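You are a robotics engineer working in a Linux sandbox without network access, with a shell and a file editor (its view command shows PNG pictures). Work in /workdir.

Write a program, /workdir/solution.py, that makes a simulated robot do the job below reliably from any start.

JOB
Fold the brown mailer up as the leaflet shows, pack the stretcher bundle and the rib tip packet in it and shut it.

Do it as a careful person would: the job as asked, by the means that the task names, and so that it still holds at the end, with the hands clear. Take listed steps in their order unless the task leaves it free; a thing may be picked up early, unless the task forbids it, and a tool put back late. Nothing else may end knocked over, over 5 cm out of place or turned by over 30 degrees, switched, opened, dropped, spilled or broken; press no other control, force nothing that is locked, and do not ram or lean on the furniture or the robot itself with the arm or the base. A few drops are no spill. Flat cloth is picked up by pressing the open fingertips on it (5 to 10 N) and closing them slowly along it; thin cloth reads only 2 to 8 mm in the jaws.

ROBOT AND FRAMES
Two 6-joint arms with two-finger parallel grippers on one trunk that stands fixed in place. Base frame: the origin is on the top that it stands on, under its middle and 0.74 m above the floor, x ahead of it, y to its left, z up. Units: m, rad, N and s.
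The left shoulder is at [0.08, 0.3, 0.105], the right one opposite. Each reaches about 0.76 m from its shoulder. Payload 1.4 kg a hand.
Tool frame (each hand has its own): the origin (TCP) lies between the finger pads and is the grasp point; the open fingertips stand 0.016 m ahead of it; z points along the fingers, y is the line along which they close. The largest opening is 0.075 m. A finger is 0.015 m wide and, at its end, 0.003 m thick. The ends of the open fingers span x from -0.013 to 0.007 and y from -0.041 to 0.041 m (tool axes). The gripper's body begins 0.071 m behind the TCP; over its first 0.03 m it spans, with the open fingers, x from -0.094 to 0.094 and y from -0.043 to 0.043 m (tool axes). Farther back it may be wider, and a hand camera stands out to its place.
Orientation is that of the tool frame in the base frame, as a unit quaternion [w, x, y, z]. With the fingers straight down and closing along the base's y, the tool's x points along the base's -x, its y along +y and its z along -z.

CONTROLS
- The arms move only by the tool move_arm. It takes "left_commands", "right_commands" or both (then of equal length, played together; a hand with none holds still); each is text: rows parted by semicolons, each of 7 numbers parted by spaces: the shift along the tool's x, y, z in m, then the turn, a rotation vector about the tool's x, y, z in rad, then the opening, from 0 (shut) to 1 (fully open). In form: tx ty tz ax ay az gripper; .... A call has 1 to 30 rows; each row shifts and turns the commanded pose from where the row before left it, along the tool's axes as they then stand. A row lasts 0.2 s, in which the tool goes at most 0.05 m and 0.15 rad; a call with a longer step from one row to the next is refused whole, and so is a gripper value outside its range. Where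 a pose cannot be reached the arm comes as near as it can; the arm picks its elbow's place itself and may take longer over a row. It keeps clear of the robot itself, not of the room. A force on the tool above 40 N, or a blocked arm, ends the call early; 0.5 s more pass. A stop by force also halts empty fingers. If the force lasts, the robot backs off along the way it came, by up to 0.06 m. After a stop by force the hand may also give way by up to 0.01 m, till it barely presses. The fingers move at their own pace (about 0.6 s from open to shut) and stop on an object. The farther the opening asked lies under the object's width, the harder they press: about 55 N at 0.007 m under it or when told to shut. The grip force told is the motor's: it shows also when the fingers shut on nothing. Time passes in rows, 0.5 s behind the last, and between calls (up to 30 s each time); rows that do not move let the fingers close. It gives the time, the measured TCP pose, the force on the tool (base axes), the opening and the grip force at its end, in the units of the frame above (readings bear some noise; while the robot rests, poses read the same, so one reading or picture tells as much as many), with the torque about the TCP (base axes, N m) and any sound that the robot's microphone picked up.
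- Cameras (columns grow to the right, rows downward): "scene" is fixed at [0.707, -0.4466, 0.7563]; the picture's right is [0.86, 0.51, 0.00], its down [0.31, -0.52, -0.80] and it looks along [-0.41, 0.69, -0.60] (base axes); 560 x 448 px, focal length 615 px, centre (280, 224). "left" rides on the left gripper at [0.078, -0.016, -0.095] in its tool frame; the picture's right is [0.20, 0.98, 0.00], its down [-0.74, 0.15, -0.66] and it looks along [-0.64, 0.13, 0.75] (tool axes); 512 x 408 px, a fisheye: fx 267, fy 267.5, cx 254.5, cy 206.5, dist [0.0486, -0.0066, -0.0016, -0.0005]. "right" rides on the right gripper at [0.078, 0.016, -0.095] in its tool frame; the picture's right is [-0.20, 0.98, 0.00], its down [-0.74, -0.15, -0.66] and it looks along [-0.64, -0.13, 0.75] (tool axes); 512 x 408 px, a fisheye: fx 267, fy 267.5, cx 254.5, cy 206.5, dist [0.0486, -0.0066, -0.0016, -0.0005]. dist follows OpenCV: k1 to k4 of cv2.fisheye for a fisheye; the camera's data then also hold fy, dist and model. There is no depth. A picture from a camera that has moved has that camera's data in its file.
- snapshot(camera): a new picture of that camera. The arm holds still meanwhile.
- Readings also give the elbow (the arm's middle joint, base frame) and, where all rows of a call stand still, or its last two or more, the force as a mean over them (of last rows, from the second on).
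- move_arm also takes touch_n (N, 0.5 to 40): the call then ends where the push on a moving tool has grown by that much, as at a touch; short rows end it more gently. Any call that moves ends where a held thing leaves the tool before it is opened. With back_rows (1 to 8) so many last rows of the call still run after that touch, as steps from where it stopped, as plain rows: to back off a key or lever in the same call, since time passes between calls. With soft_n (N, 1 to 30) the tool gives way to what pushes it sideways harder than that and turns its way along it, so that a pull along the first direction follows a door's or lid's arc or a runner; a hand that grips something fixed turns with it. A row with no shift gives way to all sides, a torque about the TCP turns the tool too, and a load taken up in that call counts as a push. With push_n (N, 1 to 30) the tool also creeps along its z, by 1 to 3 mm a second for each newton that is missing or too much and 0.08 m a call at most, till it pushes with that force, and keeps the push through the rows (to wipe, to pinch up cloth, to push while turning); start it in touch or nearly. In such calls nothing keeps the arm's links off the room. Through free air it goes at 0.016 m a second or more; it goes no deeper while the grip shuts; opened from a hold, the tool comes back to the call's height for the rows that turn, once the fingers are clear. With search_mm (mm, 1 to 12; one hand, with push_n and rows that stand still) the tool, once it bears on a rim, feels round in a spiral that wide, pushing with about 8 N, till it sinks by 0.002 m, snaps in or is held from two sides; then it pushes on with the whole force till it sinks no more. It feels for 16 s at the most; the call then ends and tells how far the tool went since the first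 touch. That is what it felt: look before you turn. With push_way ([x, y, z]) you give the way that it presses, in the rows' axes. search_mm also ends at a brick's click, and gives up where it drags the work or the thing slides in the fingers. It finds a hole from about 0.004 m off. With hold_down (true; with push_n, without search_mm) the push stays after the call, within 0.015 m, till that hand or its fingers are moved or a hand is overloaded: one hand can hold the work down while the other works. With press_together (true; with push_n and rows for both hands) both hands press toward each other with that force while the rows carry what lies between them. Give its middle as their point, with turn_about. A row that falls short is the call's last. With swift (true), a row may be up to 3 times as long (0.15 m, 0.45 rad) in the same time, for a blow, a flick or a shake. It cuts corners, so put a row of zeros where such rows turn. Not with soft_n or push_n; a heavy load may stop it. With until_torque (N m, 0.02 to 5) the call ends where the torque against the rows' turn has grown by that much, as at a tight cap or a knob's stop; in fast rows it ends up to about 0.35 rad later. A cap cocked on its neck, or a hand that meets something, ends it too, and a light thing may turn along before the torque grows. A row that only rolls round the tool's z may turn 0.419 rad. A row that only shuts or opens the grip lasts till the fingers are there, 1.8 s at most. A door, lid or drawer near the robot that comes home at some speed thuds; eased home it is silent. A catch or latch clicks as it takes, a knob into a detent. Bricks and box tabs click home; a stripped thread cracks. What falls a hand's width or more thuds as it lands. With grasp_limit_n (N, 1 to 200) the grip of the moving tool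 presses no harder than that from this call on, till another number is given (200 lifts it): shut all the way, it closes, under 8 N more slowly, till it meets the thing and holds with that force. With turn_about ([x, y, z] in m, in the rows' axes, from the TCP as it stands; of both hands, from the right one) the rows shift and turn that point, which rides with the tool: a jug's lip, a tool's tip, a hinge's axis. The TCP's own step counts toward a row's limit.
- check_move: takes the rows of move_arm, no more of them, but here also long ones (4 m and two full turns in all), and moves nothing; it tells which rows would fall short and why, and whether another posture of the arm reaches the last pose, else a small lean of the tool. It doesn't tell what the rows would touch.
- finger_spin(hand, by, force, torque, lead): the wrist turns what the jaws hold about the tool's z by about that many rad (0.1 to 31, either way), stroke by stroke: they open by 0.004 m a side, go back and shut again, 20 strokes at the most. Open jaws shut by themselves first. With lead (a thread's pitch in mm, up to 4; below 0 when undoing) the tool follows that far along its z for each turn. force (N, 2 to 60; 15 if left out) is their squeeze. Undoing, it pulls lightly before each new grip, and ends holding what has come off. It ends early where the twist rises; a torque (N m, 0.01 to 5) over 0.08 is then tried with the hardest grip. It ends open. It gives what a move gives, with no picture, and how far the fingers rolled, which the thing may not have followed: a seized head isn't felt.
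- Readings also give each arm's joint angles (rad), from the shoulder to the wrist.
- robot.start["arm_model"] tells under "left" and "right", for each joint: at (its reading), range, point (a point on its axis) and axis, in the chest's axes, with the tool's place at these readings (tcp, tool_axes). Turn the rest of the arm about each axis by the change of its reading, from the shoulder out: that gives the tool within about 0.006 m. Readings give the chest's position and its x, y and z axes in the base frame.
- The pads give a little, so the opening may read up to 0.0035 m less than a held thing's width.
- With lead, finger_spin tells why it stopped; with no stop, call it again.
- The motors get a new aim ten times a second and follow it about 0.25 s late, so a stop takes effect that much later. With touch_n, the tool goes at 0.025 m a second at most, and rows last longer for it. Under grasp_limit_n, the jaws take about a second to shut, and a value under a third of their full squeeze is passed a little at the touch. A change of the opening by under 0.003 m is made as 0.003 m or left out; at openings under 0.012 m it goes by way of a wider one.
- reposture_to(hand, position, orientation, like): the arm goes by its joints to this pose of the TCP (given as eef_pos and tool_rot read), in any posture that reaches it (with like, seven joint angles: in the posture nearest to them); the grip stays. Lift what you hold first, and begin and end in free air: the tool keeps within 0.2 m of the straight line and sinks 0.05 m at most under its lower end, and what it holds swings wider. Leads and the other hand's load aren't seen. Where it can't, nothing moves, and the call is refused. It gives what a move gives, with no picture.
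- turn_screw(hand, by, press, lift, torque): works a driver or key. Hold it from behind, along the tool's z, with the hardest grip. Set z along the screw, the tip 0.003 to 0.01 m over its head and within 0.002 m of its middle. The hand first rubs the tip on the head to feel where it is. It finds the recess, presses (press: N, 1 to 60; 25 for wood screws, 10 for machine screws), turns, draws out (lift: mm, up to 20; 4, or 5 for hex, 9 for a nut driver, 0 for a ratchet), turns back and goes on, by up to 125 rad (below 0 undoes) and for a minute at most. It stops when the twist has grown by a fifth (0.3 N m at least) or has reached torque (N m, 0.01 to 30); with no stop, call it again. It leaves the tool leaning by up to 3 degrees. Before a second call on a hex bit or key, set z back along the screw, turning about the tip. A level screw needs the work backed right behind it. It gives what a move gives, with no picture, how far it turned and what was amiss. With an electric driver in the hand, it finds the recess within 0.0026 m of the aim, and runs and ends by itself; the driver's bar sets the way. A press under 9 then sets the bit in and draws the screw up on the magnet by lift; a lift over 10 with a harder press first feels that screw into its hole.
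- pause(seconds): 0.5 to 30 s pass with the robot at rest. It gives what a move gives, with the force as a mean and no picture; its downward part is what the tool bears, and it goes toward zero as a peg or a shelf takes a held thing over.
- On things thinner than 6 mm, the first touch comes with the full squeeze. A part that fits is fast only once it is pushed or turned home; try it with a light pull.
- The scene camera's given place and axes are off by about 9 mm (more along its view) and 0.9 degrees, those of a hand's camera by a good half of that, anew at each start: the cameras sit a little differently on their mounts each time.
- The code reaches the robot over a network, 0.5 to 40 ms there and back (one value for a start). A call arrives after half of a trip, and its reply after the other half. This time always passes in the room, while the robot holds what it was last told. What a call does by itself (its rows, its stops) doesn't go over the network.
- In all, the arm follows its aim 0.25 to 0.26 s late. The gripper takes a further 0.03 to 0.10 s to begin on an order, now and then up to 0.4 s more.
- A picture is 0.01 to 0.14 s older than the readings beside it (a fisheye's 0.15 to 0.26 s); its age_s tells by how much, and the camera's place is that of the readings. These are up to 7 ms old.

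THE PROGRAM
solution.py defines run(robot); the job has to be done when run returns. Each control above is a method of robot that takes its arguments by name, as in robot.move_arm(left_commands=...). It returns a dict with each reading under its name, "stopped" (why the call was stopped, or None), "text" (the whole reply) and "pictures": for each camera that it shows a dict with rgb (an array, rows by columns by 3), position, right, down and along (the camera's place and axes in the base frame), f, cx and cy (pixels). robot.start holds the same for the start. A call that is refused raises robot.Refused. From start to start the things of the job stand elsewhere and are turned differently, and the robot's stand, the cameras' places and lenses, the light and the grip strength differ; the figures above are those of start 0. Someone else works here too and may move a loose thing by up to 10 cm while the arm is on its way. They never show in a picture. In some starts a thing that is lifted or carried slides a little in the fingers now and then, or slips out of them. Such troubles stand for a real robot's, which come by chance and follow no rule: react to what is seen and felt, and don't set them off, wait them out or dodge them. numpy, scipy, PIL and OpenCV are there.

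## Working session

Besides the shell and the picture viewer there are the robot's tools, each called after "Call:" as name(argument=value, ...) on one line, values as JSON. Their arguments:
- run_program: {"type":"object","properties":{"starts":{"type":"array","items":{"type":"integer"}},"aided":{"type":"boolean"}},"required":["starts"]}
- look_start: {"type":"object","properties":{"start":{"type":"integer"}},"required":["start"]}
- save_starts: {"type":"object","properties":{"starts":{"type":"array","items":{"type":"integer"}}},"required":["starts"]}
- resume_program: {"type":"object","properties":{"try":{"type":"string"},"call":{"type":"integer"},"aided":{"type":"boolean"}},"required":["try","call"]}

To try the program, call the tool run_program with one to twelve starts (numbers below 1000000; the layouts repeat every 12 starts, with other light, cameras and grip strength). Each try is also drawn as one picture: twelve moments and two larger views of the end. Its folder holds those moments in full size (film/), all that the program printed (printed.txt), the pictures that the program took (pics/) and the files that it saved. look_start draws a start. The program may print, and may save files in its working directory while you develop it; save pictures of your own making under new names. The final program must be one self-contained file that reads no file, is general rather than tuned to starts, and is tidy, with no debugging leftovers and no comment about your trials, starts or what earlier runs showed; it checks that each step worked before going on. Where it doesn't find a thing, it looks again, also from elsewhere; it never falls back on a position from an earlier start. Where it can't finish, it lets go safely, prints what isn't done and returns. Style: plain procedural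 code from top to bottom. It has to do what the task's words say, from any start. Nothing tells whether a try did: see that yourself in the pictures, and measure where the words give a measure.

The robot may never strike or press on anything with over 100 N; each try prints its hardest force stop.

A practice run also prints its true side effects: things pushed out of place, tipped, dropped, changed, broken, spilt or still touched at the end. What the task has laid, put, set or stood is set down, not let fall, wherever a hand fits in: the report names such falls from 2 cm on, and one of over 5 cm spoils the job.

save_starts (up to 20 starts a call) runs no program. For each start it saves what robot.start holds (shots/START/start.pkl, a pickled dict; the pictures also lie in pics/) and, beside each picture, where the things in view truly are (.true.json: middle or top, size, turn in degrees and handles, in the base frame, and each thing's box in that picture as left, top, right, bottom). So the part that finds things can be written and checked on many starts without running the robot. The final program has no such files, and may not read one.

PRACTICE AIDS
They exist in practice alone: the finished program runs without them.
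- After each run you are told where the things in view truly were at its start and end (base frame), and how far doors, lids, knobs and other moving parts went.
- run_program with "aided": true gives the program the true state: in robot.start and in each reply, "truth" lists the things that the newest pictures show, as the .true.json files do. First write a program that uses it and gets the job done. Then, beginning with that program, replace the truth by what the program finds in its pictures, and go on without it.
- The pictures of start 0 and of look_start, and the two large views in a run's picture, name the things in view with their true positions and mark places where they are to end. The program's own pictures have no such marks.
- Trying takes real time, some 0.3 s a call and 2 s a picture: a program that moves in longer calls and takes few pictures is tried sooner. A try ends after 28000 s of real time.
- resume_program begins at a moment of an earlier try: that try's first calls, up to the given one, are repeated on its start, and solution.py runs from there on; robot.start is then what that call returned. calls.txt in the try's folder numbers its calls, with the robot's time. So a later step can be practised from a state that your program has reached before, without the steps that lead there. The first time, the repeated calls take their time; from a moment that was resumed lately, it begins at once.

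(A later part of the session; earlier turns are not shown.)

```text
truly, at the start (base frame, m): brown mailer middle [0.202, 0.228, 0.002], turned 82.0 degrees; stretcher bundle middle [0.144, 0.534, 0.018], turned -124.0 degrees; brown mailer inside top [0.198, 0.228, 0.003], turned 82.0 degrees; rib tip packet middle [0.228, 0.649, 0.019], turned 147.0 degrees; brown mailer right front ear middle [0.302, 0.337, 0.002], turned to -0.0 degrees (shut 90.0, open 0.0); brown mailer front wall middle [0.286, 0.216, 0.002], turned to 0.0 degrees (shut 90.0, open 0.0); brown mailer right outer wall middle [0.22, 0.359, 0.002], turned to -0.0 degrees (shut 90.0, open 0.0); brown mailer right wall top middle [0.225, 0.394, 0.002], turned to 0.0 degrees (shut 90.0, open 0.0); brown mailer right inner wall middle [0.229, 0.428, 0.002], turned to 0.0 degrees (shut 90.0, open 0.0); brown mailer left front ear middle [0.269, 0.096, 0.002], turned to -0.0 degrees (shut 90.0, open 0.0); brown mailer right back ear middle [0.135, 0.36, 0.002], turned to 0.0 degrees (shut 90.0, open 0.0); brown mailer back wall middle [0.117, 0.24, 0.002], turned to -0.0 degrees (shut 90.0, open 0.0); brown mailer left outer wall middle [0.184, 0.097, 0.002], turned to -0.0 degrees (shut 90.0, open 0.0); brown mailer left wall top middle [0.179, 0.062, 0.002], turned to 0.0 degrees (shut 90.0, open 0.0); brown mailer left back ear middle [0.102, 0.119, 0.002], turned to 0.0 degrees (shut 90.0, open 0.0); brown mailer left inner wall middle [0.174, 0.028, 0.002], turned to 0.0 degrees (shut 90.0, open 0.0)
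truly, at the end (base frame, m): brown mailer middle [0.282, 0.019, 0.002], turned 88.0 degrees; stretcher bundle middle [0.302, 0.007, 0.012], turned 89.0 degrees; rib tip packet middle [0.258, 0.044, 0.013], turned -95.0 degrees; goods board middle [0.17, 0.57, 0.005], turned 144.0 degrees; brown mailer right wall top middle [0.285, 0.116, 0.065], turned to 82.2 degrees (shut 90.0, open 0.0); brown mailer right outer wall middle [0.285, 0.12, 0.033], turned to 89.6 degrees (shut 90.0, open 0.0); brown mailer right inner wall middle [0.285, 0.113, 0.034], turned to 97.1 degrees (shut 90.0, open 0.0); brown mailer right lid wing middle [0.284, 0.108, 0.039], turned to 90.8 degrees (shut 90.0, open 0.0); brown mailer left wall top middle [0.279, -0.079, 0.065], turned to 82.4 degrees (shut 90.0, open 0.0)
truly, parts that move: brown mailer right front ear turns from 90 (shut) to 0 (open) degrees: -0 at the start, -27.8 to 172 on the way, 89.5 at the end; brown mailer front wall turns from 90 (shut) to 0 (open) degrees: 0 at the start, -2.5 to 148.4 on the way, 89.2 at the end; brown mailer right outer wall turns from 90 (shut) to 0 (open) degrees: -0 at the start, -0.7 to 90.4 on the way, 89.6 at the end; brown mailer right wall top turns from 90 (shut) to 0 (open) degrees: 0 at the start, 0 to 99.3 on the way, 82.2 at the end; brown mailer right inner wall turns from 90 (shut) to 0 (open) degrees: 0 at the start, 0 to 106 on the way, 97.1 at the end; brown mailer left front ear turns from 90 (shut) to 0 (open) degrees: -0 at the start, -27.8 to 172 on the way, 89.5 at the end; brown mailer right back ear turns from 90 (shut) to 0 (open) degrees: 0 at the start, -2.8 to 172 on the way, 89.5 at the end; brown mailer back wall turns from 90 (shut) to 0 (open) degrees: -0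 at the start, -0.1 to 143.7 on the way, 91.2 at the end
all done 378 []

start 220: the program ran to its end; ended at 871 s after 368 calls; force stops 0; side effects: none; picture: runs/100_start220/film.png
truly, at the start (base frame, m): brown mailer middle [0.231, 0.214, 0.002], turned 75.0 degrees; stretcher bundle middle [0.092, 0.596, 0.018], turned 126.0 degrees; brown mailer inside top [0.227, 0.215, 0.003], turned 75.0 degrees; rib tip packet middle [0.172, 0.478, 0.019], turned 37.0 degrees; brown mailer right front ear middle [0.344, 0.31, 0.002], turned to -0.0 degrees (shut 90.0, open 0.0); brown mailer front wall middle [0.314, 0.192, 0.002], turned to 0.0 degrees (shut 90.0, open 0.0); brown mailer right outer wall middle [0.265, 0.342, 0.002], turned to -0.0 degrees (shut 90.0, open 0.0); brown mailer right wall top middle [0.274, 0.376, 0.002], turned to 0.0 degrees (shut 90.0, open 0.0); brown mailer right inner wall middle [0.283, 0.409, 0.002], turned to 0.0 degrees (shut 90.0, open 0.0); brown mailer right back ear middle [0.181, 0.353, 0.002], turned to 0.0 degrees (shut 90.0, open 0.0); brown mailer left front ear middle [0.281, 0.075, 0.002], turned to -0.0 degrees (shut 90.0, open 0.0); brown mailer back wall middle [0.148, 0.236, 0.002], turned to -0.0 degrees (shut 90.0, open 0.0); brown mailer left outer wall middle [0.197, 0.086, 0.002], turned to -0.0 degrees (shut 90.0, open 0.0); brown mailer right lid wing middle [0.096, 0.366, 0.002], turned to 0.0 degrees (shut 90.0, open 0.0); brown mailer left wall top middle [0.188, 0.052, 0.002], turned to 0.0 degrees (shut 90.0, open 0.0); brown mailer left back ear middle [0.119, 0.118, 0.002], turned to 0.0 degrees (shut 90.0, open 0.0)
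truly, at the end (base frame, m): brown mailer middle [0.286, 0.027, 0.002], turned 89.0 degrees; stretcher bundle middle [0.307, 0.026, 0.012], turned -91.0 degrees; rib tip packet middle [0.264, 0.044, 0.013], turned -92.0 degrees; goods board middle [0.117, 0.559, 0.005], turned 34.0 degrees; brown mailer right wall top middle [0.288, 0.125, 0.065], turned to 81.2 degrees (shut 90.0, open 0.0); brown mailer right outer wall middle [0.288, 0.128, 0.033], turned to 89.6 degrees (shut 90.0, open 0.0); brown mailer right inner wall middle [0.288, 0.121, 0.035], turned to 98.0 degrees (shut 90.0, open 0.0); brown mailer right lid wing middle [0.287, 0.117, 0.039], turned to 89.1 degrees (shut 90.0, open 0.0)
truly, parts that move: brown mailer right front ear turns from 90 (shut) to 0 (open) degrees: -0 at the start, -27.1 to 172 on the way, 89.5 at the end; brown mailer front wall turns from 90 (shut) to 0 (open) degrees: 0 at the start, -2.9 to 147.6 on the way, 89.2 at the end; brown mailer right outer wall turns from 90 (shut) to 0 (open) degrees: -0 at the start, -0.9 to 90.4 on the way, 89.6 at the end; brown mailer right wall top turns from 90 (shut) to 0 (open) degrees: 0 at the start, 0 to 99.5 on the way, 81.2 at the end; brown mailer right inner wall turns from 90 (shut) to 0 (open) degrees: 0 at the start, 0 to 109.9 on the way, 98 at the end; brown mailer right back ear turns from 90 (shut) to 0 (open) degrees: 0 at the start, -4.2 to 172 on the way, 89.5 at the end; brown mailer left front ear turns from 90 (shut) to 0 (open) degrees: -0 at the start, -27.1 to 172 on the way, 89.5 at the end; brown mailer back wall turns from 90 (shut) to 0 (open) degrees: -0 at the start, -0.3 to 143.7 on the way, 91.2 at the end
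all done 368 []

start 221: the program ran to its end; ended at 920 s after 427 calls; force stops 0; side effects: spares box front is still touched; picture: runs/100_start221/film.png
truly, at the start (base frame, m): brown mailer middle [0.166, 0.118, 0.002], turned 87.0 degrees; stretcher bundle middle [0.071, 0.634, 0.018], turned 77.0 degrees; brown mailer inside top [0.162, 0.118, 0.003], turned 87.0 degrees; rib tip packet middle [0.034, 0.496, 0.019], turned -12.0 degrees; brown mailer right front ear middle [0.258, 0.234, 0.002], turned to -0.0 degrees (shut 90.0, open 0.0); brown mailer right inner wall middle [0.178, 0.319, 0.002], turned to 0.0 degrees (shut 90.0, open 0.0); brown mailer right wall top middle [0.176, 0.285, 0.002], turned to 0.0 degrees (shut 90.0, open 0.0); brown mailer right outer wall middle [0.174, 0.25, 0.002], turned to -0.0 degrees (shut 90.0, open 0.0); brown mailer front wall middle [0.251, 0.113, 0.002], turned to 0.0 degrees (shut 90.0, open 0.0); brown mailer right back ear middle [0.09, 0.244, 0.002], turned to 0.0 degrees (shut 90.0, open 0.0); brown mailer left inner wall middle [0.154, -0.084, 0.002], turned to 0.0 degrees (shut 90.0, open 0.0); brown mailer left front ear middle [0.243, -0.008, 0.002], turned to -0.0 degrees (shut 90.0, open 0.0); brown mailer left wall top middle [0.156, -0.049, 0.002], turned to 0.0 degrees (shut 90.0, open 0.0); brown mailer back wall middle [0.081, 0.123, 0.002], turned to -0.0 degrees (shut 90.0, open 0.0); brown mailer left outer wall middle [0.158, -0.015, 0.002], turned to -0.0 degrees (shut 90.0, open 0.0); brown mailer right lid wing middle [0.004, 0.24, 0.002], turned to 0.0 degrees (shut 90.0, open 0.0)
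truly, at the end (base frame, m): brown mailer middle [0.269, -0.015, 0.002], turned 63.0 degrees; stretcher bundle middle [0.285, -0.025, 0.012], turned -118.0 degrees; brown mailer front wall middle [0.317, -0.039, 0.033], turned to 91.2 degrees (shut 90.0, open 0.0); brown mailer left inner wall middle [0.227, -0.099, 0.034], turned to 96.4 degrees (shut 90.0, open 0.0); brown mailer left wall top middle [0.225, -0.102, 0.065], turned to 82.9 degrees (shut 90.0, open 0.0); brown mailer left outer wall middle [0.224, -0.105, 0.033], turned to 89.6 degrees (shut 90.0, open 0.0); brown mailer back wall middle [0.222, 0.009, 0.033], turned to 90.8 degrees (shut 90.0, open 0.0); brown mailer lid middle [0.224, 0.008, 0.117], turned to 1.2 degrees (shut 90.0, open 0.0); brown mailer left lid wing middle [0.173, -0.092, 0.117], turned to 0.2 degrees (shut 90.0, open 0.0); brown mailer right inner wall middle [0.312, 0.069, 0.034], turned to 96.8 degrees (shut 90.0, open 0.0); brown mailer right wall top middle [0.314, 0.072, 0.065], turned to 82.5 degrees (shut 90.0, open 0.0); brown mailer right outer wall middle [0.315, 0.075, 0.033], turned to 89.6 degrees (shut 90.0, open 0.0); brown mailer tuck flap middle [0.244, -0.002, 0.187], turned to 47.2 degrees (shut 90.0, open 0.0); brown mailer right back ear middle [0.287, 0.085, 0.031], turned to 89.5 degrees (shut 90.0, open 0.0); brown mailer right lid wing middle [0.274, 0.109, 0.117], turned to -0.8 degrees (shut 90.0, open 0.0); goods board middle [0.059, 0.59, 0.005], turned -15.0 degrees
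truly, parts that move: brown mailer right front ear turns from 90 (shut) to 0 (open) degrees: -0 at the start, -27.8 to 172 on the way, 89.5 at the end; brown mailer right inner wall turns from 90 (shut) to 0 (open) degrees: 0 at the start, 0 to 101.9 on the way, 96.8 at the end; brown mailer right wall top turns from 90 (shut) to 0 (open) degrees: 0 at the start, 0 to 99.4 on the way, 82.5 at the end; brown mailer right outer wall turns from 90 (shut) to 0 (open) degrees: -0 at the start, -0.8 to 90.4 on the way, 89.6 at the end; brown mailer front wall turns from 90 (shut) to 0 (open) degrees: 0 at the start, -2.9 to 148.4 on the way, 91.2 at the end; brown mailer right back ear turns from 90 (shut) to 0 (open) degrees: 0 at the start, -3.3 to 172 on the way, 89.5 at the end; brown mailer left inner wall turns from 90 (shut) to 0 (open) degrees: 0 at the start, 0 to 111.8 on the way, 96.4 at the end; brown mailer left front ear turns from 90 (shut) to 0 (open) degrees: -0 at the start, -27.8 to 172 on the way, 89.5 at the end
FAILED in the left wing: RuntimeError('enough') 427 ['343 the tuck flap: the mailer is not where it should be.', '381 the tuck flap: the finger did not get round with the tuck flap.', '427 the left wing: the fingers have missed the wing.']

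start 222: the program ran to its end; ended at 884 s after 374 calls; force stops 0; side effects: none; picture: runs/100_start222/film.png
truly, at the start (base frame, m): brown mailer middle [0.213, 0.127, 0.002], turned 96.0 degrees; stretcher bundle middle [0.155, 0.599, 0.018], turned 43.0 degrees; brown mailer inside top [0.209, 0.126, 0.003], turned 96.0 degrees; rib tip packet middle [0.048, 0.504, 0.019], turned -46.0 degrees; brown mailer right front ear middle [0.284, 0.257, 0.002], turned to -0.0 degrees (shut 90.0, open 0.0); brown mailer front wall middle [0.298, 0.136, 0.002], turned to 0.0 degrees (shut 90.0, open 0.0); brown mailer right outer wall middle [0.199, 0.258, 0.002], turned to -0.0 degrees (shut 90.0, open 0.0); brown mailer right wall top middle [0.195, 0.293, 0.002], turned to 0.0 degrees (shut 90.0, open 0.0); brown mailer right inner wall middle [0.191, 0.327, 0.002], turned to 0.0 degrees (shut 90.0, open 0.0); brown mailer left inner wall middle [0.235, -0.074, 0.002], turned to 0.0 degrees (shut 90.0, open 0.0); brown mailer right back ear middle [0.116, 0.238, 0.002], turned to 0.0 degrees (shut 90.0, open 0.0); brown mailer left front ear middle [0.31, 0.015, 0.002], turned to -0.0 degrees (shut 90.0, open 0.0); brown mailer left wall top middle [0.232, -0.04, 0.002], turned to 0.0 degrees (shut 90.0, open 0.0); brown mailer back wall middle [0.128, 0.117, 0.002], turned to -0.0 degrees (shut 90.0, open 0.0); brown mailer left outer wall middle [0.228, -0.005, 0.002], turned to -0.0 degrees (shut 90.0, open 0.0); brown mailer right lid wing middle [0.032, 0.22, 0.002], turned to 0.0 degrees (shut 90.0, open 0.0)
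truly, at the end (base frame, m): brown mailer middle [0.281, 0.03, 0.002], turned 92.0 degrees; stretcher bundle middle [0.3, 0.033, 0.012], turned -88.0 degrees; rib tip packet middle [0.254, 0.049, 0.013], turned 91.0 degrees; goods board middle [0.121, 0.569, 0.005], turned -49.0 degrees; white tray middle [-0.195, 0.615, 0.015], turned 90.0 degrees
truly, parts that move: brown mailer right front ear turns from 90 (shut) to 0 (open) degrees: -0 at the start, -27.8 to 172 on the way, 89.5 at the end; brown mailer front wall turns from 90 (shut) to 0 (open) degrees: 0 at the start, -2.9 to 148.2 on the way, 89.2 at the end; brown mailer right outer wall turns from 90 (shut) to 0 (open) degrees: -0 at the start, -0.9 to 90.4 on the way, 89.6 at the end; brown mailer right wall top turns from 90 (shut) to 0 (open) degrees: 0 at the start, 0 to 99.4 on the way, 83.5 at the end; brown mailer right inner wall turns from 90 (shut) to 0 (open) degrees: 0 at the start, 0 to 110.1 on the way, 95.8 at the end; brown mailer left inner wall turns from 90 (shut) to 0 (open) degrees: 0 at the start, 0 to 110.6 on the way, 97.7 at the end; brown mailer right back ear turns from 90 (shut) to 0 (open) degrees: 0 at the start, -15.3 to 172 on the way, 89.5 at the end; brown mailer left front ear turns from 90 (shut) to 0 (open) degrees: -0 at the start, -27.8 to 172 on the way, 89.5 at the end
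all done 374 []

start 223: the program ran to its end; ended at 951 s after 410 calls; force stops 0; side effects: none; picture: runs/100_start223/film.png
truly, at the start (base frame, m): brown mailer middle [0.179, 0.129, 0.002], turned 113.0 degrees; stretcher bundle middle [0.109, 0.504, 0.018], turned -178.0 degrees; brown mailer inside top [0.176, 0.128, 0.003], turned 113.0 degrees; rib tip packet middle [0.252, 0.505, 0.019], turned 93.0 degrees; brown mailer right front ear middle [0.21, 0.274, 0.002], turned to -0.0 degrees (shut 90.0, open 0.0); brown mailer front wall middle [0.258, 0.162, 0.002], turned to 0.0 degrees (shut 90.0, open 0.0); brown mailer left front ear middle [0.304, 0.05, 0.002], turned to -0.0 degrees (shut 90.0, open 0.0); brown mailer right outer wall middle [0.128, 0.251, 0.002], turned to -0.0 degrees (shut 90.0, open 0.0); brown mailer left inner wall middle [0.258, -0.056, 0.002], turned to 0.0 degrees (shut 90.0, open 0.0); brown mailer right wall top middle [0.114, 0.283, 0.002], turned to 0.0 degrees (shut 90.0, open 0.0); brown mailer right inner wall middle [0.101, 0.315, 0.002], turned to 0.0 degrees (shut 90.0, open 0.0); brown mailer left wall top middle [0.244, -0.025, 0.002], turned to 0.0 degrees (shut 90.0, open 0.0); goods board middle [0.154, 0.504, 0.005], turned 90.0 degrees; brown mailer left outer wall middle [0.231, 0.007, 0.002], turned to -0.0 degrees (shut 90.0, open 0.0); brown mailer right back ear middle [0.055, 0.208, 0.002], turned to 0.0 degrees (shut 90.0, open 0.0); brown mailer back wall middle [0.1, 0.096, 0.002], turned to -0.0 degrees (shut 90.0, open 0.0)
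truly, at the end (base frame, m): brown mailer middle [0.289, 0.034, 0.002], turned 86.0 degrees; stretcher bundle middle [0.312, 0.03, 0.012], turned 85.0 degrees; rib tip packet middle [0.265, 0.047, 0.013], turned -93.0 degrees; goods board middle [0.154, 0.504, 0.005], turned 90.0 degrees; brown mailer right wall top middle [0.296, 0.132, 0.065], turned to 81.9 degrees (shut 90.0, open 0.0); brown mailer right outer wall middle [0.296, 0.135, 0.033], turned to 89.6 degrees (shut 90.0, open 0.0); brown mailer right inner wall middle [0.296, 0.128, 0.035], turned to 97.3 degrees (shut 90.0, open 0.0); brown mailer right lid wing middle [0.294, 0.124, 0.039], turned to 89.1 degrees (shut 90.0, open 0.0)
truly, parts that move: brown mailer right front ear turns from 90 (shut) to 0 (open) degrees: -0 at the start, -27 to 172 on the way, 89.5 at the end; brown mailer front wall turns from 90 (shut) to 0 (open) degrees: 0 at the start, -2.8 to 147.6 on the way, 89.2 at the end; brown mailer left front ear turns from 90 (shut) to 0 (open) degrees: -0 at the start, -27 to 172 on the way, 89.5 at the end; brown mailer right outer wall turns from 90 (shut) to 0 (open) degrees: -0 at the start, -0.8 to 90.4 on the way, 89.6 at the end; brown mailer left inner wall turns from 90 (shut) to 0 (open) degrees: 0 at the start, 0 to 110.1 on the way, 97.4 at the end; brown mailer right wall top turns from 90 (shut) to 0 (open) degrees: 0 at the start, 0 to 99.4 on the way, 81.9 at the end; brown mailer right inner wall turns from 90 (shut) to 0 (open) degrees: 0 at the start, 0 to 110.1 on the way, 97.3 at the end; brown mailer left wall top turns from 90 (shut) to 0 (open) degrees: 0 at the start, -0.2 to 99.2 on the way, 81.9 at the end
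all done 410 ['354 the right wing: the fold of the right wing has not held.']

start 224: the program ran to its end; ended at 914 s after 385 calls; force stops 0; side effects: none; picture: runs/100_start224/film.png
truly, at the start (base frame, m): brown mailer middle [0.236, 0.198, 0.002], turned 77.0 degrees; stretcher bundle middle [0.196, 0.577, 0.018], turned 160.0 degrees; brown mailer inside top [0.232, 0.199, 0.003], turned 77.0 degrees; rib tip packet middle [0.329, 0.523, 0.019], turned 71.0 degrees; goods board middle [0.238, 0.56, 0.005], turned 68.0 degrees; white tray middle [-0.145, 0.665, 0.015], turned 90.0 degrees; brown mailer right lid wing middle [0.097, 0.347, 0.002], turned to 0.0 degrees (shut 90.0, open 0.0); brown mailer right inner wall middle [0.283, 0.395, 0.002], turned to 0.0 degrees (shut 90.0, open 0.0); brown mailer right back ear middle [0.182, 0.336, 0.002], turned to 0.0 degrees (shut 90.0, open 0.0); brown mailer right wall top middle [0.275, 0.361, 0.002], turned to 0.0 degrees (shut 90.0, open 0.0); brown mailer right outer wall middle [0.267, 0.327, 0.002], turned to -0.0 degrees (shut 90.0, open 0.0); brown mailer left inner wall middle [0.19, 0.002, 0.002], turned to 0.0 degrees (shut 90.0, open 0.0); buffer spring middle [0.1, 1.025, 0.022], turned 90.0 degrees; brown mailer left front ear middle [0.29, 0.061, 0.002], turned to -0.0 degrees (shut 90.0, open 0.0); red rosette middle [0.165, 1.025, 0.021], turned 90.0 degrees; brown mailer left wall top middle [0.197, 0.036, 0.002], turned to 0.0 degrees (shut 90.0, open 0.0)
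truly, at the end (base frame, m): brown mailer middle [0.281, 0.02, 0.002], turned 87.0 degrees; stretcher bundle middle [0.301, 0.023, 0.012], turned -92.0 degrees; rib tip packet middle [0.258, 0.043, 0.013], turned -94.0 degrees; goods board middle [0.238, 0.56, 0.005], turned 68.0 degrees; brown mailer right wall top middle [0.286, 0.118, 0.065], turned to 80.3 degrees (shut 90.0, open 0.0); brown mailer right outer wall middle [0.286, 0.121, 0.033], turned to 89.6 degrees (shut 90.0, open 0.0); brown mailer right inner wall middle [0.286, 0.114, 0.035], turned to 98.9 degrees (shut 90.0, open 0.0); brown mailer right lid wing middle [0.285, 0.11, 0.039], turned to 89.1 degrees (shut 90.0, open 0.0)
truly, parts that move: brown mailer right lid wing turns from 90 (shut) to 0 (open) degrees: 0 at the start, 0 to 172 on the way, 89.1 at the end; brown mailer right inner wall turns from 90 (shut) to 0 (open) degrees: 0 at the start, 0 to 112.3 on the way, 98.9 at the end; brown mailer right back ear turns from 90 (shut) to 0 (open) degrees: 0 at the start, -3 to 172 on the way, 89.5 at the end; brown mailer right wall top turns from 90 (shut) to 0 (open) degrees: 0 at the start, 0 to 99.3 on the way, 80.3 at the end; brown mailer right outer wall turns from 90 (shut) to 0 (open) degrees: -0 at the start, -0.5 to 90.4 on the way, 89.6 at the end; brown mailer left inner wall turns from 90 (shut) to 0 (open) degrees: 0 at the start, 0 to 111.4 on the way, 97.9 at the end; brown mailer left front ear turns from 90 (shut) to 0 (open) degrees: -0 at the start, -26.5 to 172 on the way, 89.5 at the end; brown mailer left wall top turns from 90 (shut) to 0 (open) degrees: 0 at the start, -0.2 to 98.5 on the way, 81.3 at the end
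all done 385 []

start 225: the program ran to its end; ended at 906 s after 398 calls; force stops 0; side effects: none; picture: runs/100_start225/film.png
truly, at the start (base frame, m): brown mailer middle [0.242, 0.159, 0.002], turned 69.0 degrees; stretcher bundle middle [0.211, 0.468, 0.018], turned -124.0 degrees; brown mailer inside top [0.238, 0.16, 0.003], turned 69.0 degrees; rib tip packet middle [0.296, 0.584, 0.019], turned 147.0 degrees; brown mailer right front ear middle [0.364, 0.242, 0.002], turned to -0.0 degrees (shut 90.0, open 0.0); brown mailer right wall top middle [0.302, 0.315, 0.002], turned to 0.0 degrees (shut 90.0, open 0.0); brown mailer right inner wall middle [0.314, 0.347, 0.002], turned to 0.0 degrees (shut 90.0, open 0.0); brown mailer right outer wall middle [0.289, 0.282, 0.002], turned to -0.0 degrees (shut 90.0, open 0.0); brown mailer front wall middle [0.322, 0.128, 0.002], turned to 0.0 degrees (shut 90.0, open 0.0); brown mailer right back ear middle [0.207, 0.302, 0.002], turned to 0.0 degrees (shut 90.0, open 0.0); brown mailer back wall middle [0.162, 0.189, 0.002], turned to -0.0 degrees (shut 90.0, open 0.0); goods board middle [0.238, 0.505, 0.005], turned 144.0 degrees; brown mailer right lid wing middle [0.124, 0.324, 0.002], turned to 0.0 degrees (shut 90.0, open 0.0); brown mailer left front ear middle [0.278, 0.015, 0.002], turned to -0.0 degrees (shut 90.0, open 0.0); brown mailer lid middle [0.084, 0.219, 0.002], turned to -0.0 degrees (shut 90.0, open 0.0); brown mailer left outer wall middle [0.195, 0.035, 0.002], turned to -0.0 degrees (shut 90.0, open 0.0)
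truly, at the end (base frame, m): brown mailer middle [0.285, 0.028, 0.002], turned 88.0 degrees; stretcher bundle middle [0.308, 0.021, 0.012], turned 89.0 degrees; rib tip packet middle [0.263, 0.05, 0.013], turned -94.0 degrees; goods board middle [0.238, 0.505, 0.005], turned 144.0 degrees; brown mailer right wall top middle [0.289, 0.125, 0.065], turned to 82.0 degrees (shut 90.0, open 0.0); brown mailer right outer wall middle [0.289, 0.129, 0.033], turned to 89.6 degrees (shut 90.0, open 0.0); brown mailer right inner wall middle [0.289, 0.122, 0.035], turned to 97.2 degrees (shut 90.0, open 0.0); brown mailer right lid wing middle [0.288, 0.118, 0.039], turned to 89.1 degrees (shut 90.0, open 0.0); white tray middle [-0.145, 0.565, 0.015], turned 90.0 degrees
truly, parts that move: brown mailer right front ear turns from 90 (shut) to 0 (open) degrees: -0 at the start, -27.8 to 172 on the way, 89.5 at the end; brown mailer right wall top turns from 90 (shut) to 0 (open) degrees: 0 at the start, 0 to 99.5 on the way, 82 at the end; brown mailer right inner wall turns from 90 (shut) to 0 (open) degrees: 0 at the start, 0 to 107.2 on the way, 97.2 at the end; brown mailer right outer wall turns from 90 (shut) to 0 (open) degrees: -0 at the start, -0.8 to 90.4 on the way, 89.6 at the end; brown mailer front wall turns from 90 (shut) to 0 (open) degrees: 0 at the start, -3 to 148.4 on the way, 89.2 at the end; brown mailer right back ear turns from 90 (shut) to 0 (open) degrees: 0 at the start, -2.8 to 172 on the way, 89.5 at the end; brown mailer back wall turns from 90 (shut) to 0 (open) degrees: -0 at the start, -0.2 to 143.7 on the way, 91.2 at the end; brown mailer right lid wing turns from 90 (shut) to 0 (open) degrees: 0 at the start, 0 to 172 on the way, 89.1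 at the end
all done 398 []

start 226: the program ran to its end; ended at 922 s after 385 calls; force stops 0; side effects: none; picture: runs/100_start226/film.png
truly, at the start (base frame, m): brown mailer middle [0.238, -0.134, 0.002], turned 110.0 degrees; stretcher bundle middle [0.125, 0.153, 0.018], turned -172.0 degrees; brown mailer inside top [0.234, -0.135, 0.003], turned 110.0 degrees; rib tip packet middle [0.267, 0.168, 0.019], turned 99.0 degrees; brown mailer left front ear middle [0.359, -0.219, 0.002], turned to -0.0 degrees (shut 90.0, open 0.0); brown mailer left inner wall middle [0.307, -0.323, 0.002], turned to 0.0 degrees (shut 90.0, open 0.0); brown mailer left wall top middle [0.295, -0.291, 0.002], turned to 0.0 degrees (shut 90.0, open 0.0); brown mailer left outer wall middle [0.283, -0.258, 0.002], turned to -0.0 degrees (shut 90.0, open 0.0); brown mailer left back ear middle [0.201, -0.276, 0.002], turned to 0.0 degrees (shut 90.0, open 0.0); brown mailer front wall middle [0.318, -0.104, 0.002], turned to 0.0 degrees (shut 90.0, open 0.0); goods board middle [0.17, 0.158, 0.005], turned 96.0 degrees; brown mailer back wall middle [0.157, -0.163, 0.002], turned to -0.0 degrees (shut 90.0, open 0.0); brown mailer left lid wing middle [0.117, -0.298, 0.002], turned to 0.0 degrees (shut 90.0, open 0.0); brown mailer right front ear middle [0.275, 0.009, 0.002], turned to -0.0 degrees (shut 90.0, open 0.0); brown mailer lid middle [0.079, -0.192, 0.002], turned to -0.0 degrees (shut 90.0, open 0.0); brown mailer right outer wall middle [0.192, -0.009, 0.002], turned to -0.0 degrees (shut 90.0, open 0.0)
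truly, at the end (base frame, m): brown mailer middle [0.27, -0.03, 0.002], turned 91.0 degrees; stretcher bundle middle [0.291, -0.034, 0.012], turned 90.0 degrees; goods board middle [0.17, 0.158, 0.005], turned 96.0 degrees; brown mailer left wall top middle [0.272, -0.127, 0.065], turned to 81.8 degrees (shut 90.0, open 0.0); brown mailer left inner wall middle [0.272, -0.123, 0.035], turned to 97.5 degrees (shut 90.0, open 0.0)
truly, parts that move: brown mailer left front ear turns from 90 (shut) to 0 (open) degrees: -0 at the start, -25.5 to 172 on the way, 89.5 at the end; brown mailer left inner wall turns from 90 (shut) to 0 (open) degrees: 0 at the start, 0 to 109.6 on the way, 97.5 at the end; brown mailer left wall top turns from 90 (shut) to 0 (open) degrees: 0 at the start, 0 to 99.3 on the way, 81.8 at the end; brown mailer left outer wall turns from 90 (shut) to 0 (open) degrees: -0 at the start, -0.8 to 90.4 on the way, 89.6 at the end; brown mailer left back ear turns from 90 (shut) to 0 (open) degrees: 0 at the start, -3.8 to 172 on the way, 89.5 at the end; brown mailer front wall turns from 90 (shut) to 0 (open) degrees: 0 at the start, -3.3 to 147.1 on the way, 89.2 at the end; brown mailer back wall turns from 90 (shut) to 0 (open) degrees: -0 at the start, -0.8 to 142.9 on the way, 91.2 at the end; brown mailer left lid wing turns from 90 (shut) to 0 (open) degrees: 0 at the start, 0 to 172 on the way, 89.1 at the end
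all done 385 []

start 227: the program ran to its end; ended at 860 s after 365 calls; force stops 0; side effects: none; picture: runs/100_start227/film.png
truly, at the start (base frame, m): brown mailer middle [0.242, 0.194, 0.002], turned 78.0 degrees; stretcher bundle middle [0.154, 0.603, 0.018], turned 115.0 degrees; brown mailer inside top [0.238, 0.195, 0.003], turned 78.0 degrees; rib tip packet middle [0.21, 0.471, 0.019], turned 26.0 degrees; goods board middle [0.172, 0.561, 0.005], turned 23.0 degrees; white tray middle [-0.195, 0.615, 0.015], turned 90.0 degrees; buffer spring middle [0.05, 0.975, 0.022], turned 90.0 degrees; red rosette middle [0.115, 0.975, 0.021], turned 90.0 degrees; brown mailer right lid wing middle [0.1, 0.34, 0.002], turned to 0.0 degrees (shut 90.0, open 0.0); brown mailer right inner wall middle [0.285, 0.391, 0.002], turned to 0.0 degrees (shut 90.0, open 0.0); peg board middle [0.05, 1.005, 0.02], turned 90.0 degrees; brown mailer right back ear middle [0.186, 0.33, 0.002], turned to 0.0 degrees (shut 90.0, open 0.0); brown mailer left inner wall middle [0.199, -0.003, 0.002], turned to 0.0 degrees (shut 90.0, open 0.0); brown mailer right wall top middle [0.278, 0.357, 0.002], turned to 0.0 degrees (shut 90.0, open 0.0); square blue handle middle [0.115, 1.035, 0.037], turned 90.0 degrees; brown mailer left front ear middle [0.298, 0.058, 0.002], turned to -0.0 degrees (shut 90.0, open 0.0)
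truly, at the end (base frame, m): brown mailer middle [0.281, 0.024, 0.002], turned 89.0 degrees; stretcher bundle middle [0.299, 0.027, 0.012], turned -91.0 degrees; rib tip packet middle [0.255, 0.044, 0.013], turned -92.0 degrees; goods board middle [0.172, 0.561, 0.005], turned 23.0 degrees; brown mailer right wall top middle [0.282, 0.122, 0.065], turned to 84.1 degrees (shut 90.0, open 0.0); brown mailer right outer wall middle [0.282, 0.125, 0.033], turned to 89.6 degrees (shut 90.0, open 0.0); brown mailer right inner wall middle [0.282, 0.118, 0.034], turned to 95.2 degrees (shut 90.0, open 0.0); brown mailer right lid wing middle [0.281, 0.114, 0.039], turned to 89.1 degrees (shut 90.0, open 0.0)
truly, parts that move: brown mailer right lid wing turns from 90 (shut) to 0 (open) degrees: 0 at the start, 0 to 172 on the way, 89.1 at the end; brown mailer right inner wall turns from 90 (shut) to 0 (open) degrees: 0 at the start, 0 to 109.8 on the way, 95.2 at the end; brown mailer right back ear turns from 90 (shut) to 0 (open) degrees: 0 at the start, -3.6 to 172 on the way, 89.5 at the end; brown mailer left inner wall turns from 90 (shut) to 0 (open) degrees: 0 at the start, 0 to 110.2 on the way, 97.4 at the end; brown mailer right wall top turns from 90 (shut) to 0 (open) degrees: 0 at the start, 0 to 99.5 on the way, 84.1 at the end; brown mailer left front ear turns from 90 (shut) to 0 (open) degrees: -0 at the start, -27.5 to 172 on the way, 89.5 at the end; brown mailer right outer wall turns from 90 (shut) to 0 (open) degrees: -0 at the start, -0.6 to 90.4 on the way, 89.6 at the end; brown mailer right front ear turns from 90 (shut) to 0 (open) degrees: -0 at the start, -27.5 to 172 on the way, 89.5 at the end
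all done 365 []
```

```bash
cd /workdir && sed -n '/== 9/,$p' runs/100_start221/log.txt | cut -c1-170 | grep -v "tuck angle" | head -90; echo; grep -B12 -A6 Trouble runs/100_start223/log.txt | cut -c1-170
```

```text
330 == 9 the second good done t=731 box 232,-12,0 th -15 |fw=89? bw=90? Lfe=90 Lbe=90 Low=90 Lwt=82 Liw=97 Rfe=90 Rbe=90? Row=90 Rwt=83 Riw=96
   place [  0. -10.   0.] 0 -10
   332 L 113/150 m0.03 moved 14 err [ 0 -4  0] 1.2  dq [ 0.4  0.1  0.  -0.6 -0.3  0.8]
333 before pinch box 232,-12,0 th -15 | | l tip [57 42 39] err [ 2 -1  7] 1deg w38.1
   336 S 242/288 m0.06 moved 3 err [2 5 0] -0.3 
   340 S 126/152 m0.06 moved 48 err [-13 -40   0] 3.5 
   342 L 218/275 m0.11 moved 41 err [-2 -1  0] -1.9  dq [ 0.1 -0.  -0.1 -0.1  0.3 -1.9]
   343 S 197/204 m0.05 moved 47 err [0 5 0] -0.5 
Trouble with the tuck flap: the mailer is not where it should be.
343 FAILED box 235,-13,0 th -15 |fw=90 bw=90 Lfe=90 Lbe=90 Low=90 Lwt=82 Liw=97 Rfe=90? Rbe=90? Row=90? Rwt=83 Riw=96? | l tip [-64  82 181] err [0 2 0] 1deg w67.7 | r ti
   349 S 129/149 m0.06 moved 53 err [-14 -46   0] 3.5 
   place [  0. -10.   0.] 0 -10
   351 L 31/53 m0.07 moved 5 err [-10 -44   0] 3.3  dq [ 0.2 -0.4 -0.3 -0.1 -1.6  1.1]
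352 before pinch box 235,-13,0 th -15 | | l tip [56 43 38] err [1 0 6] 1deg w37.7
   355 S 262/305 m0.05 moved 33 err [1 3 0] 0.4 
   359 S 104/108 m0.12 moved 0 err [1 2 0] -0.1 
   361 L 111/156 m0.11 moved 5 err [-2 -2  0] 0.2  dq [-0.1 -0.1 -0.2 -0.4 -0.  -0.4]
362 before pinch box 249,17,0 th -16 | | l tip [-54  70 124] err [0 2 0] 1deg w67.0
364 lid held box 247,18,0 th -15 | | l tip [-54  70 121] err [ 0  2 -2] 1deg w2.0
   366 R 165/197 m0.01 moved 19 err [ 0 16  0] 2.4  dq [ 0.  -0.1 -0.1  0.1  0.1 -1.2]
368 tuck box 252,19,0 th -13 |bw=91 l=2 lt=18 | r tip [-54 -38 204] err [-12  -3   7] 2deg w65.6
369 follow [0. 0. 0.] box 253,19,0 th -12 |lt=24 | r tip [-57 -34 193] err [-18   1  13] 4deg w69.0
370 follow [ 4.   1.  -4.3] box 255,20,0 th -11 |lt=21 Llw=3 | r tip [-60 -28 179] err [-15   6  14] 5deg w68.7
371 follow [ 4.8  0.6 -5. ] box 256,20,0 th -11 | | r tip [-63 -27 173] err [-13   8  13] 5deg w69.0
372 follow [ 4.9  0.2 -5. ] box 256,20,0 th -11 | | r tip [-63 -27 172] err [-12   8  18] 5deg w69.0
373 follow [ 4.5  0.5 -5.3] box 256,20,0 th -11 | | r tip [-64 -26 169] err [-10   8  20] 5deg w69.0
374 follow [ 4.   0.9 -5.7] box 256,20,0 th -11 | | r tip [-64 -25 168] err [-8  8 24] 5deg w69.0
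375 follow [ 3.3  1.4 -6. ] box 256,20,0 th -11 |lt=18 | r tip [-65 -25 167] err [-5  9 27] 6deg w69.4
376 follow [ 2.7  1.9 -6.2] box 256,21,0 th -11 |lt=22 | r tip [-78 -30 140] err [-13   4   4] 4deg w69.4
Trouble with the tuck flap: the finger did not get round with the tuck flap.
381 FAILED box 250,18,0 th -15 |fw=90? bw=90? lt=7 Lfe=90? Lbe=90? Low=90 Lwt=82 Liw=97 Rfe=90? Rbe=90 Row=90 Rwt=83 Riw=96 | l tip [-38 406 114] err [ 0 -4 -1] 1deg w34.
   384 S 97/107 m0.11 moved 15 err [1 1 0] -0.2 lt+53
   place [  0. -10.   0.] 0 -10
   386 L 133/208 m0.03 moved 1 err [1 0 0] -0.2 lt+53 dq [-0.   0.1  0.1 -0.1 -0.3 -0.4]
387 before pinch box 250,18,0 th -15 | | l tip [56 43 39] err [1 0 7] 1deg w37.1
   390 S 223/259 m0.16 moved 9 err [1 6 0] 0.0 lt+53
   394 S 79/88 m0.10 moved 4 err [-3  7  0] 2.8 lt+53
   396 L 253/362 m0.14 moved 10 err [-4 -3  0] -1.8 lt+53 dq [ 0.1 -0.1 -0.1 -0.3 -0.3 -1.5]
397 before pinch box 240,-9,0 th -15 | | l tip [-52  70 123] err [2 2 0] 1deg w67.7
399 lid held box 239,-9,0 th -15 | | l tip [-53  70 121] err [ 1  2 -3] 1deg w2.0
   401 R 115/149 m0.03 moved 37 err [ 4 34  0] -0.7 lt+53 dq [ 0.  -0.  -0.1 -0.2  0.  -0.4]
   402 S 115/135 m0.05 moved 9 err [0 7 0] -0.5 lt+53
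404 tuck box 243,-9,0 th -13 |l=3 lt=35 | r tip [-47 -38 201] err [-5 -3  4] 1deg w65.3
405 follow [0. 0. 0.] box 243,-9,0 th -13 |lt=56 | r tip [-45 -33 187] err [-7  2  7] 2deg w70.0
406 follow [ 1.7  0.3 -2.2] box 243,-9,0 th -13 |lt=87 | r tip [-44 -32 171] err [1 3 6] 1deg w70.0
407 follow [ 1.8  0.7 -3.7] box 243,-9,0 th -13 |lt=108 | r tip [-47 -31 161] err [1 3 2] 1deg w70.4
408 follow [ 1.5  0.3 -3.7] box 240,-10,0 th -15 |lt=118 | r tip [-43 -38 149] err [ 7 -3 -5] 2deg w70.7
   414 S 121/133 m0.12 moved 5 err [-5  8  0] 4.7 
414 == 10 the tuck flap done t=890 box 239,-10,0 th -15 |fw=90 bw=90? lt=59? Lfe=90? Lbe=90? Low=90 Lwt=82 Liw=97 Rfe=90 Rbe=90? Row=90 Rwt=83 Riw=96
   place [0. 0. 0.] 0 0
   416 R 200/266 m0.05 moved 4 err [-2  6  0] 2.7  dq [ 0.3 -0.1 -0.1 -0.  -0.8 -1.1]
417 before pinch box 239,-10,0 th -15 | | r tip [ 57 -41  37] err [2 2 5] 1deg w37.4
   420 S 114/137 m0.09 moved 54 err [-23 -46   0] 9.3 
   422 L 151/177 m0.02 moved 4 err [-19 -45   0] 1.6  dq [-0.1 -0.  -0.   0.2 -0.4  1.1]
423 behind box 247,-8,0 th -20 | | l tip [-98 126 110] err [-2  2 -4] 1deg w40.1
424 wing box 260,-14,0 th -27 |fw=91 l=11 lt=46 Llw=7 | l tip [-58  69 114] err [-15  -2   0] 4deg w49.6
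425 flat box 260,-14,0 th -27 |l=7 Llw=9 | l tip [-49  51 113] err [-1  2 -1] 2deg w0.0
Trouble with the left wing: the fingers have missed the wing.
step[0]; attempt(*step); save('%d %s'%(k,step[0]))
                   ~~~~~~~^^^^^^^
  File "solution.py", line 2064, in attempt
    print('Trouble with %s: %s.' % (what, trouble))
    ~~~~~^^^^^^^^^^^^^^^^^^^^^^^^^^^^^^^^^^^^^^^^^^
  File "solution.py", line 2136, in print
    if G.reply['time_s']>limit or len(troubles)>getattr(D,'patience',4): raise RuntimeError('enough')
                                                                         ^^^^^^^^^^^^^^^^^^^^^^^^^^^^
RuntimeError: enough

427 FAILED box 260,-13,0 th -27 |fw=91 bw=91 lt=47 Lfe=90 Lbe=90? Low=90 Lwt=82 Liw=97 Llw=4? Rfe=90? Rbe=90? Row=90 Rwt=83 Riw=96 | l tip [-80 491 115] err [ 1 -3  0] 1d

334 flat box 274,-7,0 th -21 |Liw=98 Llw=172 | l tip [-47  53 115] err [0 4 1] 2deg w7.3
   337 S 262/293 m0.03 moved 1 err [3 0 0] 1.3 
337 == 11 the left wing done t=772 box 274,-7,0 th -21 |fw=90 bw=90 lt=58? Lfe=90 Lbe=90? Low=90 Lwt=82 Liw=98 Llw=88? Rfe=90 Rbe=90? Row=90 Rwt=82 Riw=98
   place [0. 0. 0.] 0 0
   342 L 203/243 m0.02 moved 0 err [ 3 -1  0] 0.9  dq [-0.  -0.1 -0.1  0.2  0.2  0.6]
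343 before pinch box 274,-7,0 th -21 | | l tip [56 43 38] err [1 0 6] 1deg w37.4
   346 S 214/269 m0.11 moved 9 err [1 2 0] 1.2 
   348 R 215/255 m0.06 moved 5 err [-3  4  0] 0.3  dq [-0.1 -0.  -0.   0.1 -0.   0.1]
349 behind box 279,-1,0 th 18 |fw=91 | r tip [ -97 -127  114] err [-1 -3  0] 1deg w40.3
350 wing box 281,0,0 th 19 |Rlw=145 | r tip [-51 -68 115] err [-9  4  1] 3deg w50.0
351 flat box 280,0,0 th 18 |Rlw=172 | r tip [-44 -53 115] err [ 3 -4  1] 1deg w7.6
   354 S 262/304 m0.11 moved 6 err [0 0 0] 2.1 Rlw-63
Trouble with the right wing: the fold of the right wing has not held.
354 FAILED box 280,0,0 th 18 |fw=91 bw=90 lt=58? Lfe=90 Lbe=90? Low=90 Lwt=82 Liw=98 Llw=88 Rfe=90 Rbe=90? Row=90 Rwt=82 Riw=98 Rlw=89? | l tip [53 42 34] err [ 7 -4  2] 
   360 S 333/400 m0.11 moved 2 err [-1 -1  0] 2.9 Rlw-68
   place [0. 0. 0.] 0 0
   362 L 192/260 m0.03 moved 3 err [ 1 -1  0] 1.7 Rlw-68 dq [ 0.  -0.1 -0.   0.2 -0.1  0.8]
363 before pinch box 280,0,0 th 18 | | l tip [58 41 38] err [ 3 -2  5] 1deg w37.4
   366 S 246/279 m0.11 moved 11 err [-1  0  0] 2.9 Rlw-68
```

```bash
cd /workdir && cp dev/release_099.py solution.py && wc -l solution.py src/* && python3 -m py_compile solution.py && ls runs | tail -30
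```

```text
  2051 solution.py
   424 src/10_arm.py
   119 src/20_box.py
   367 src/30_see.py
   142 src/40_start.py
   293 src/50_walls.py
   234 src/60_sides.py
   253 src/70_goods.py
   179 src/80_lid.py
    58 src/85_steps.py
    16 src/90_run.py
  4136 total
095_start65
095_start70
095_start97
096_start97
097_start97
098_start97
099_start204
099_start205
099_start206
099_start207
099_start208
099_start209
099_start210
099_start211
099_start212
099_start213
099_start214
099_start215
100_start216
100_start217
100_start218
100_start219
100_start220
100_start221
100_start222
100_start223
100_start224
100_start225
100_start226
100_start227
```

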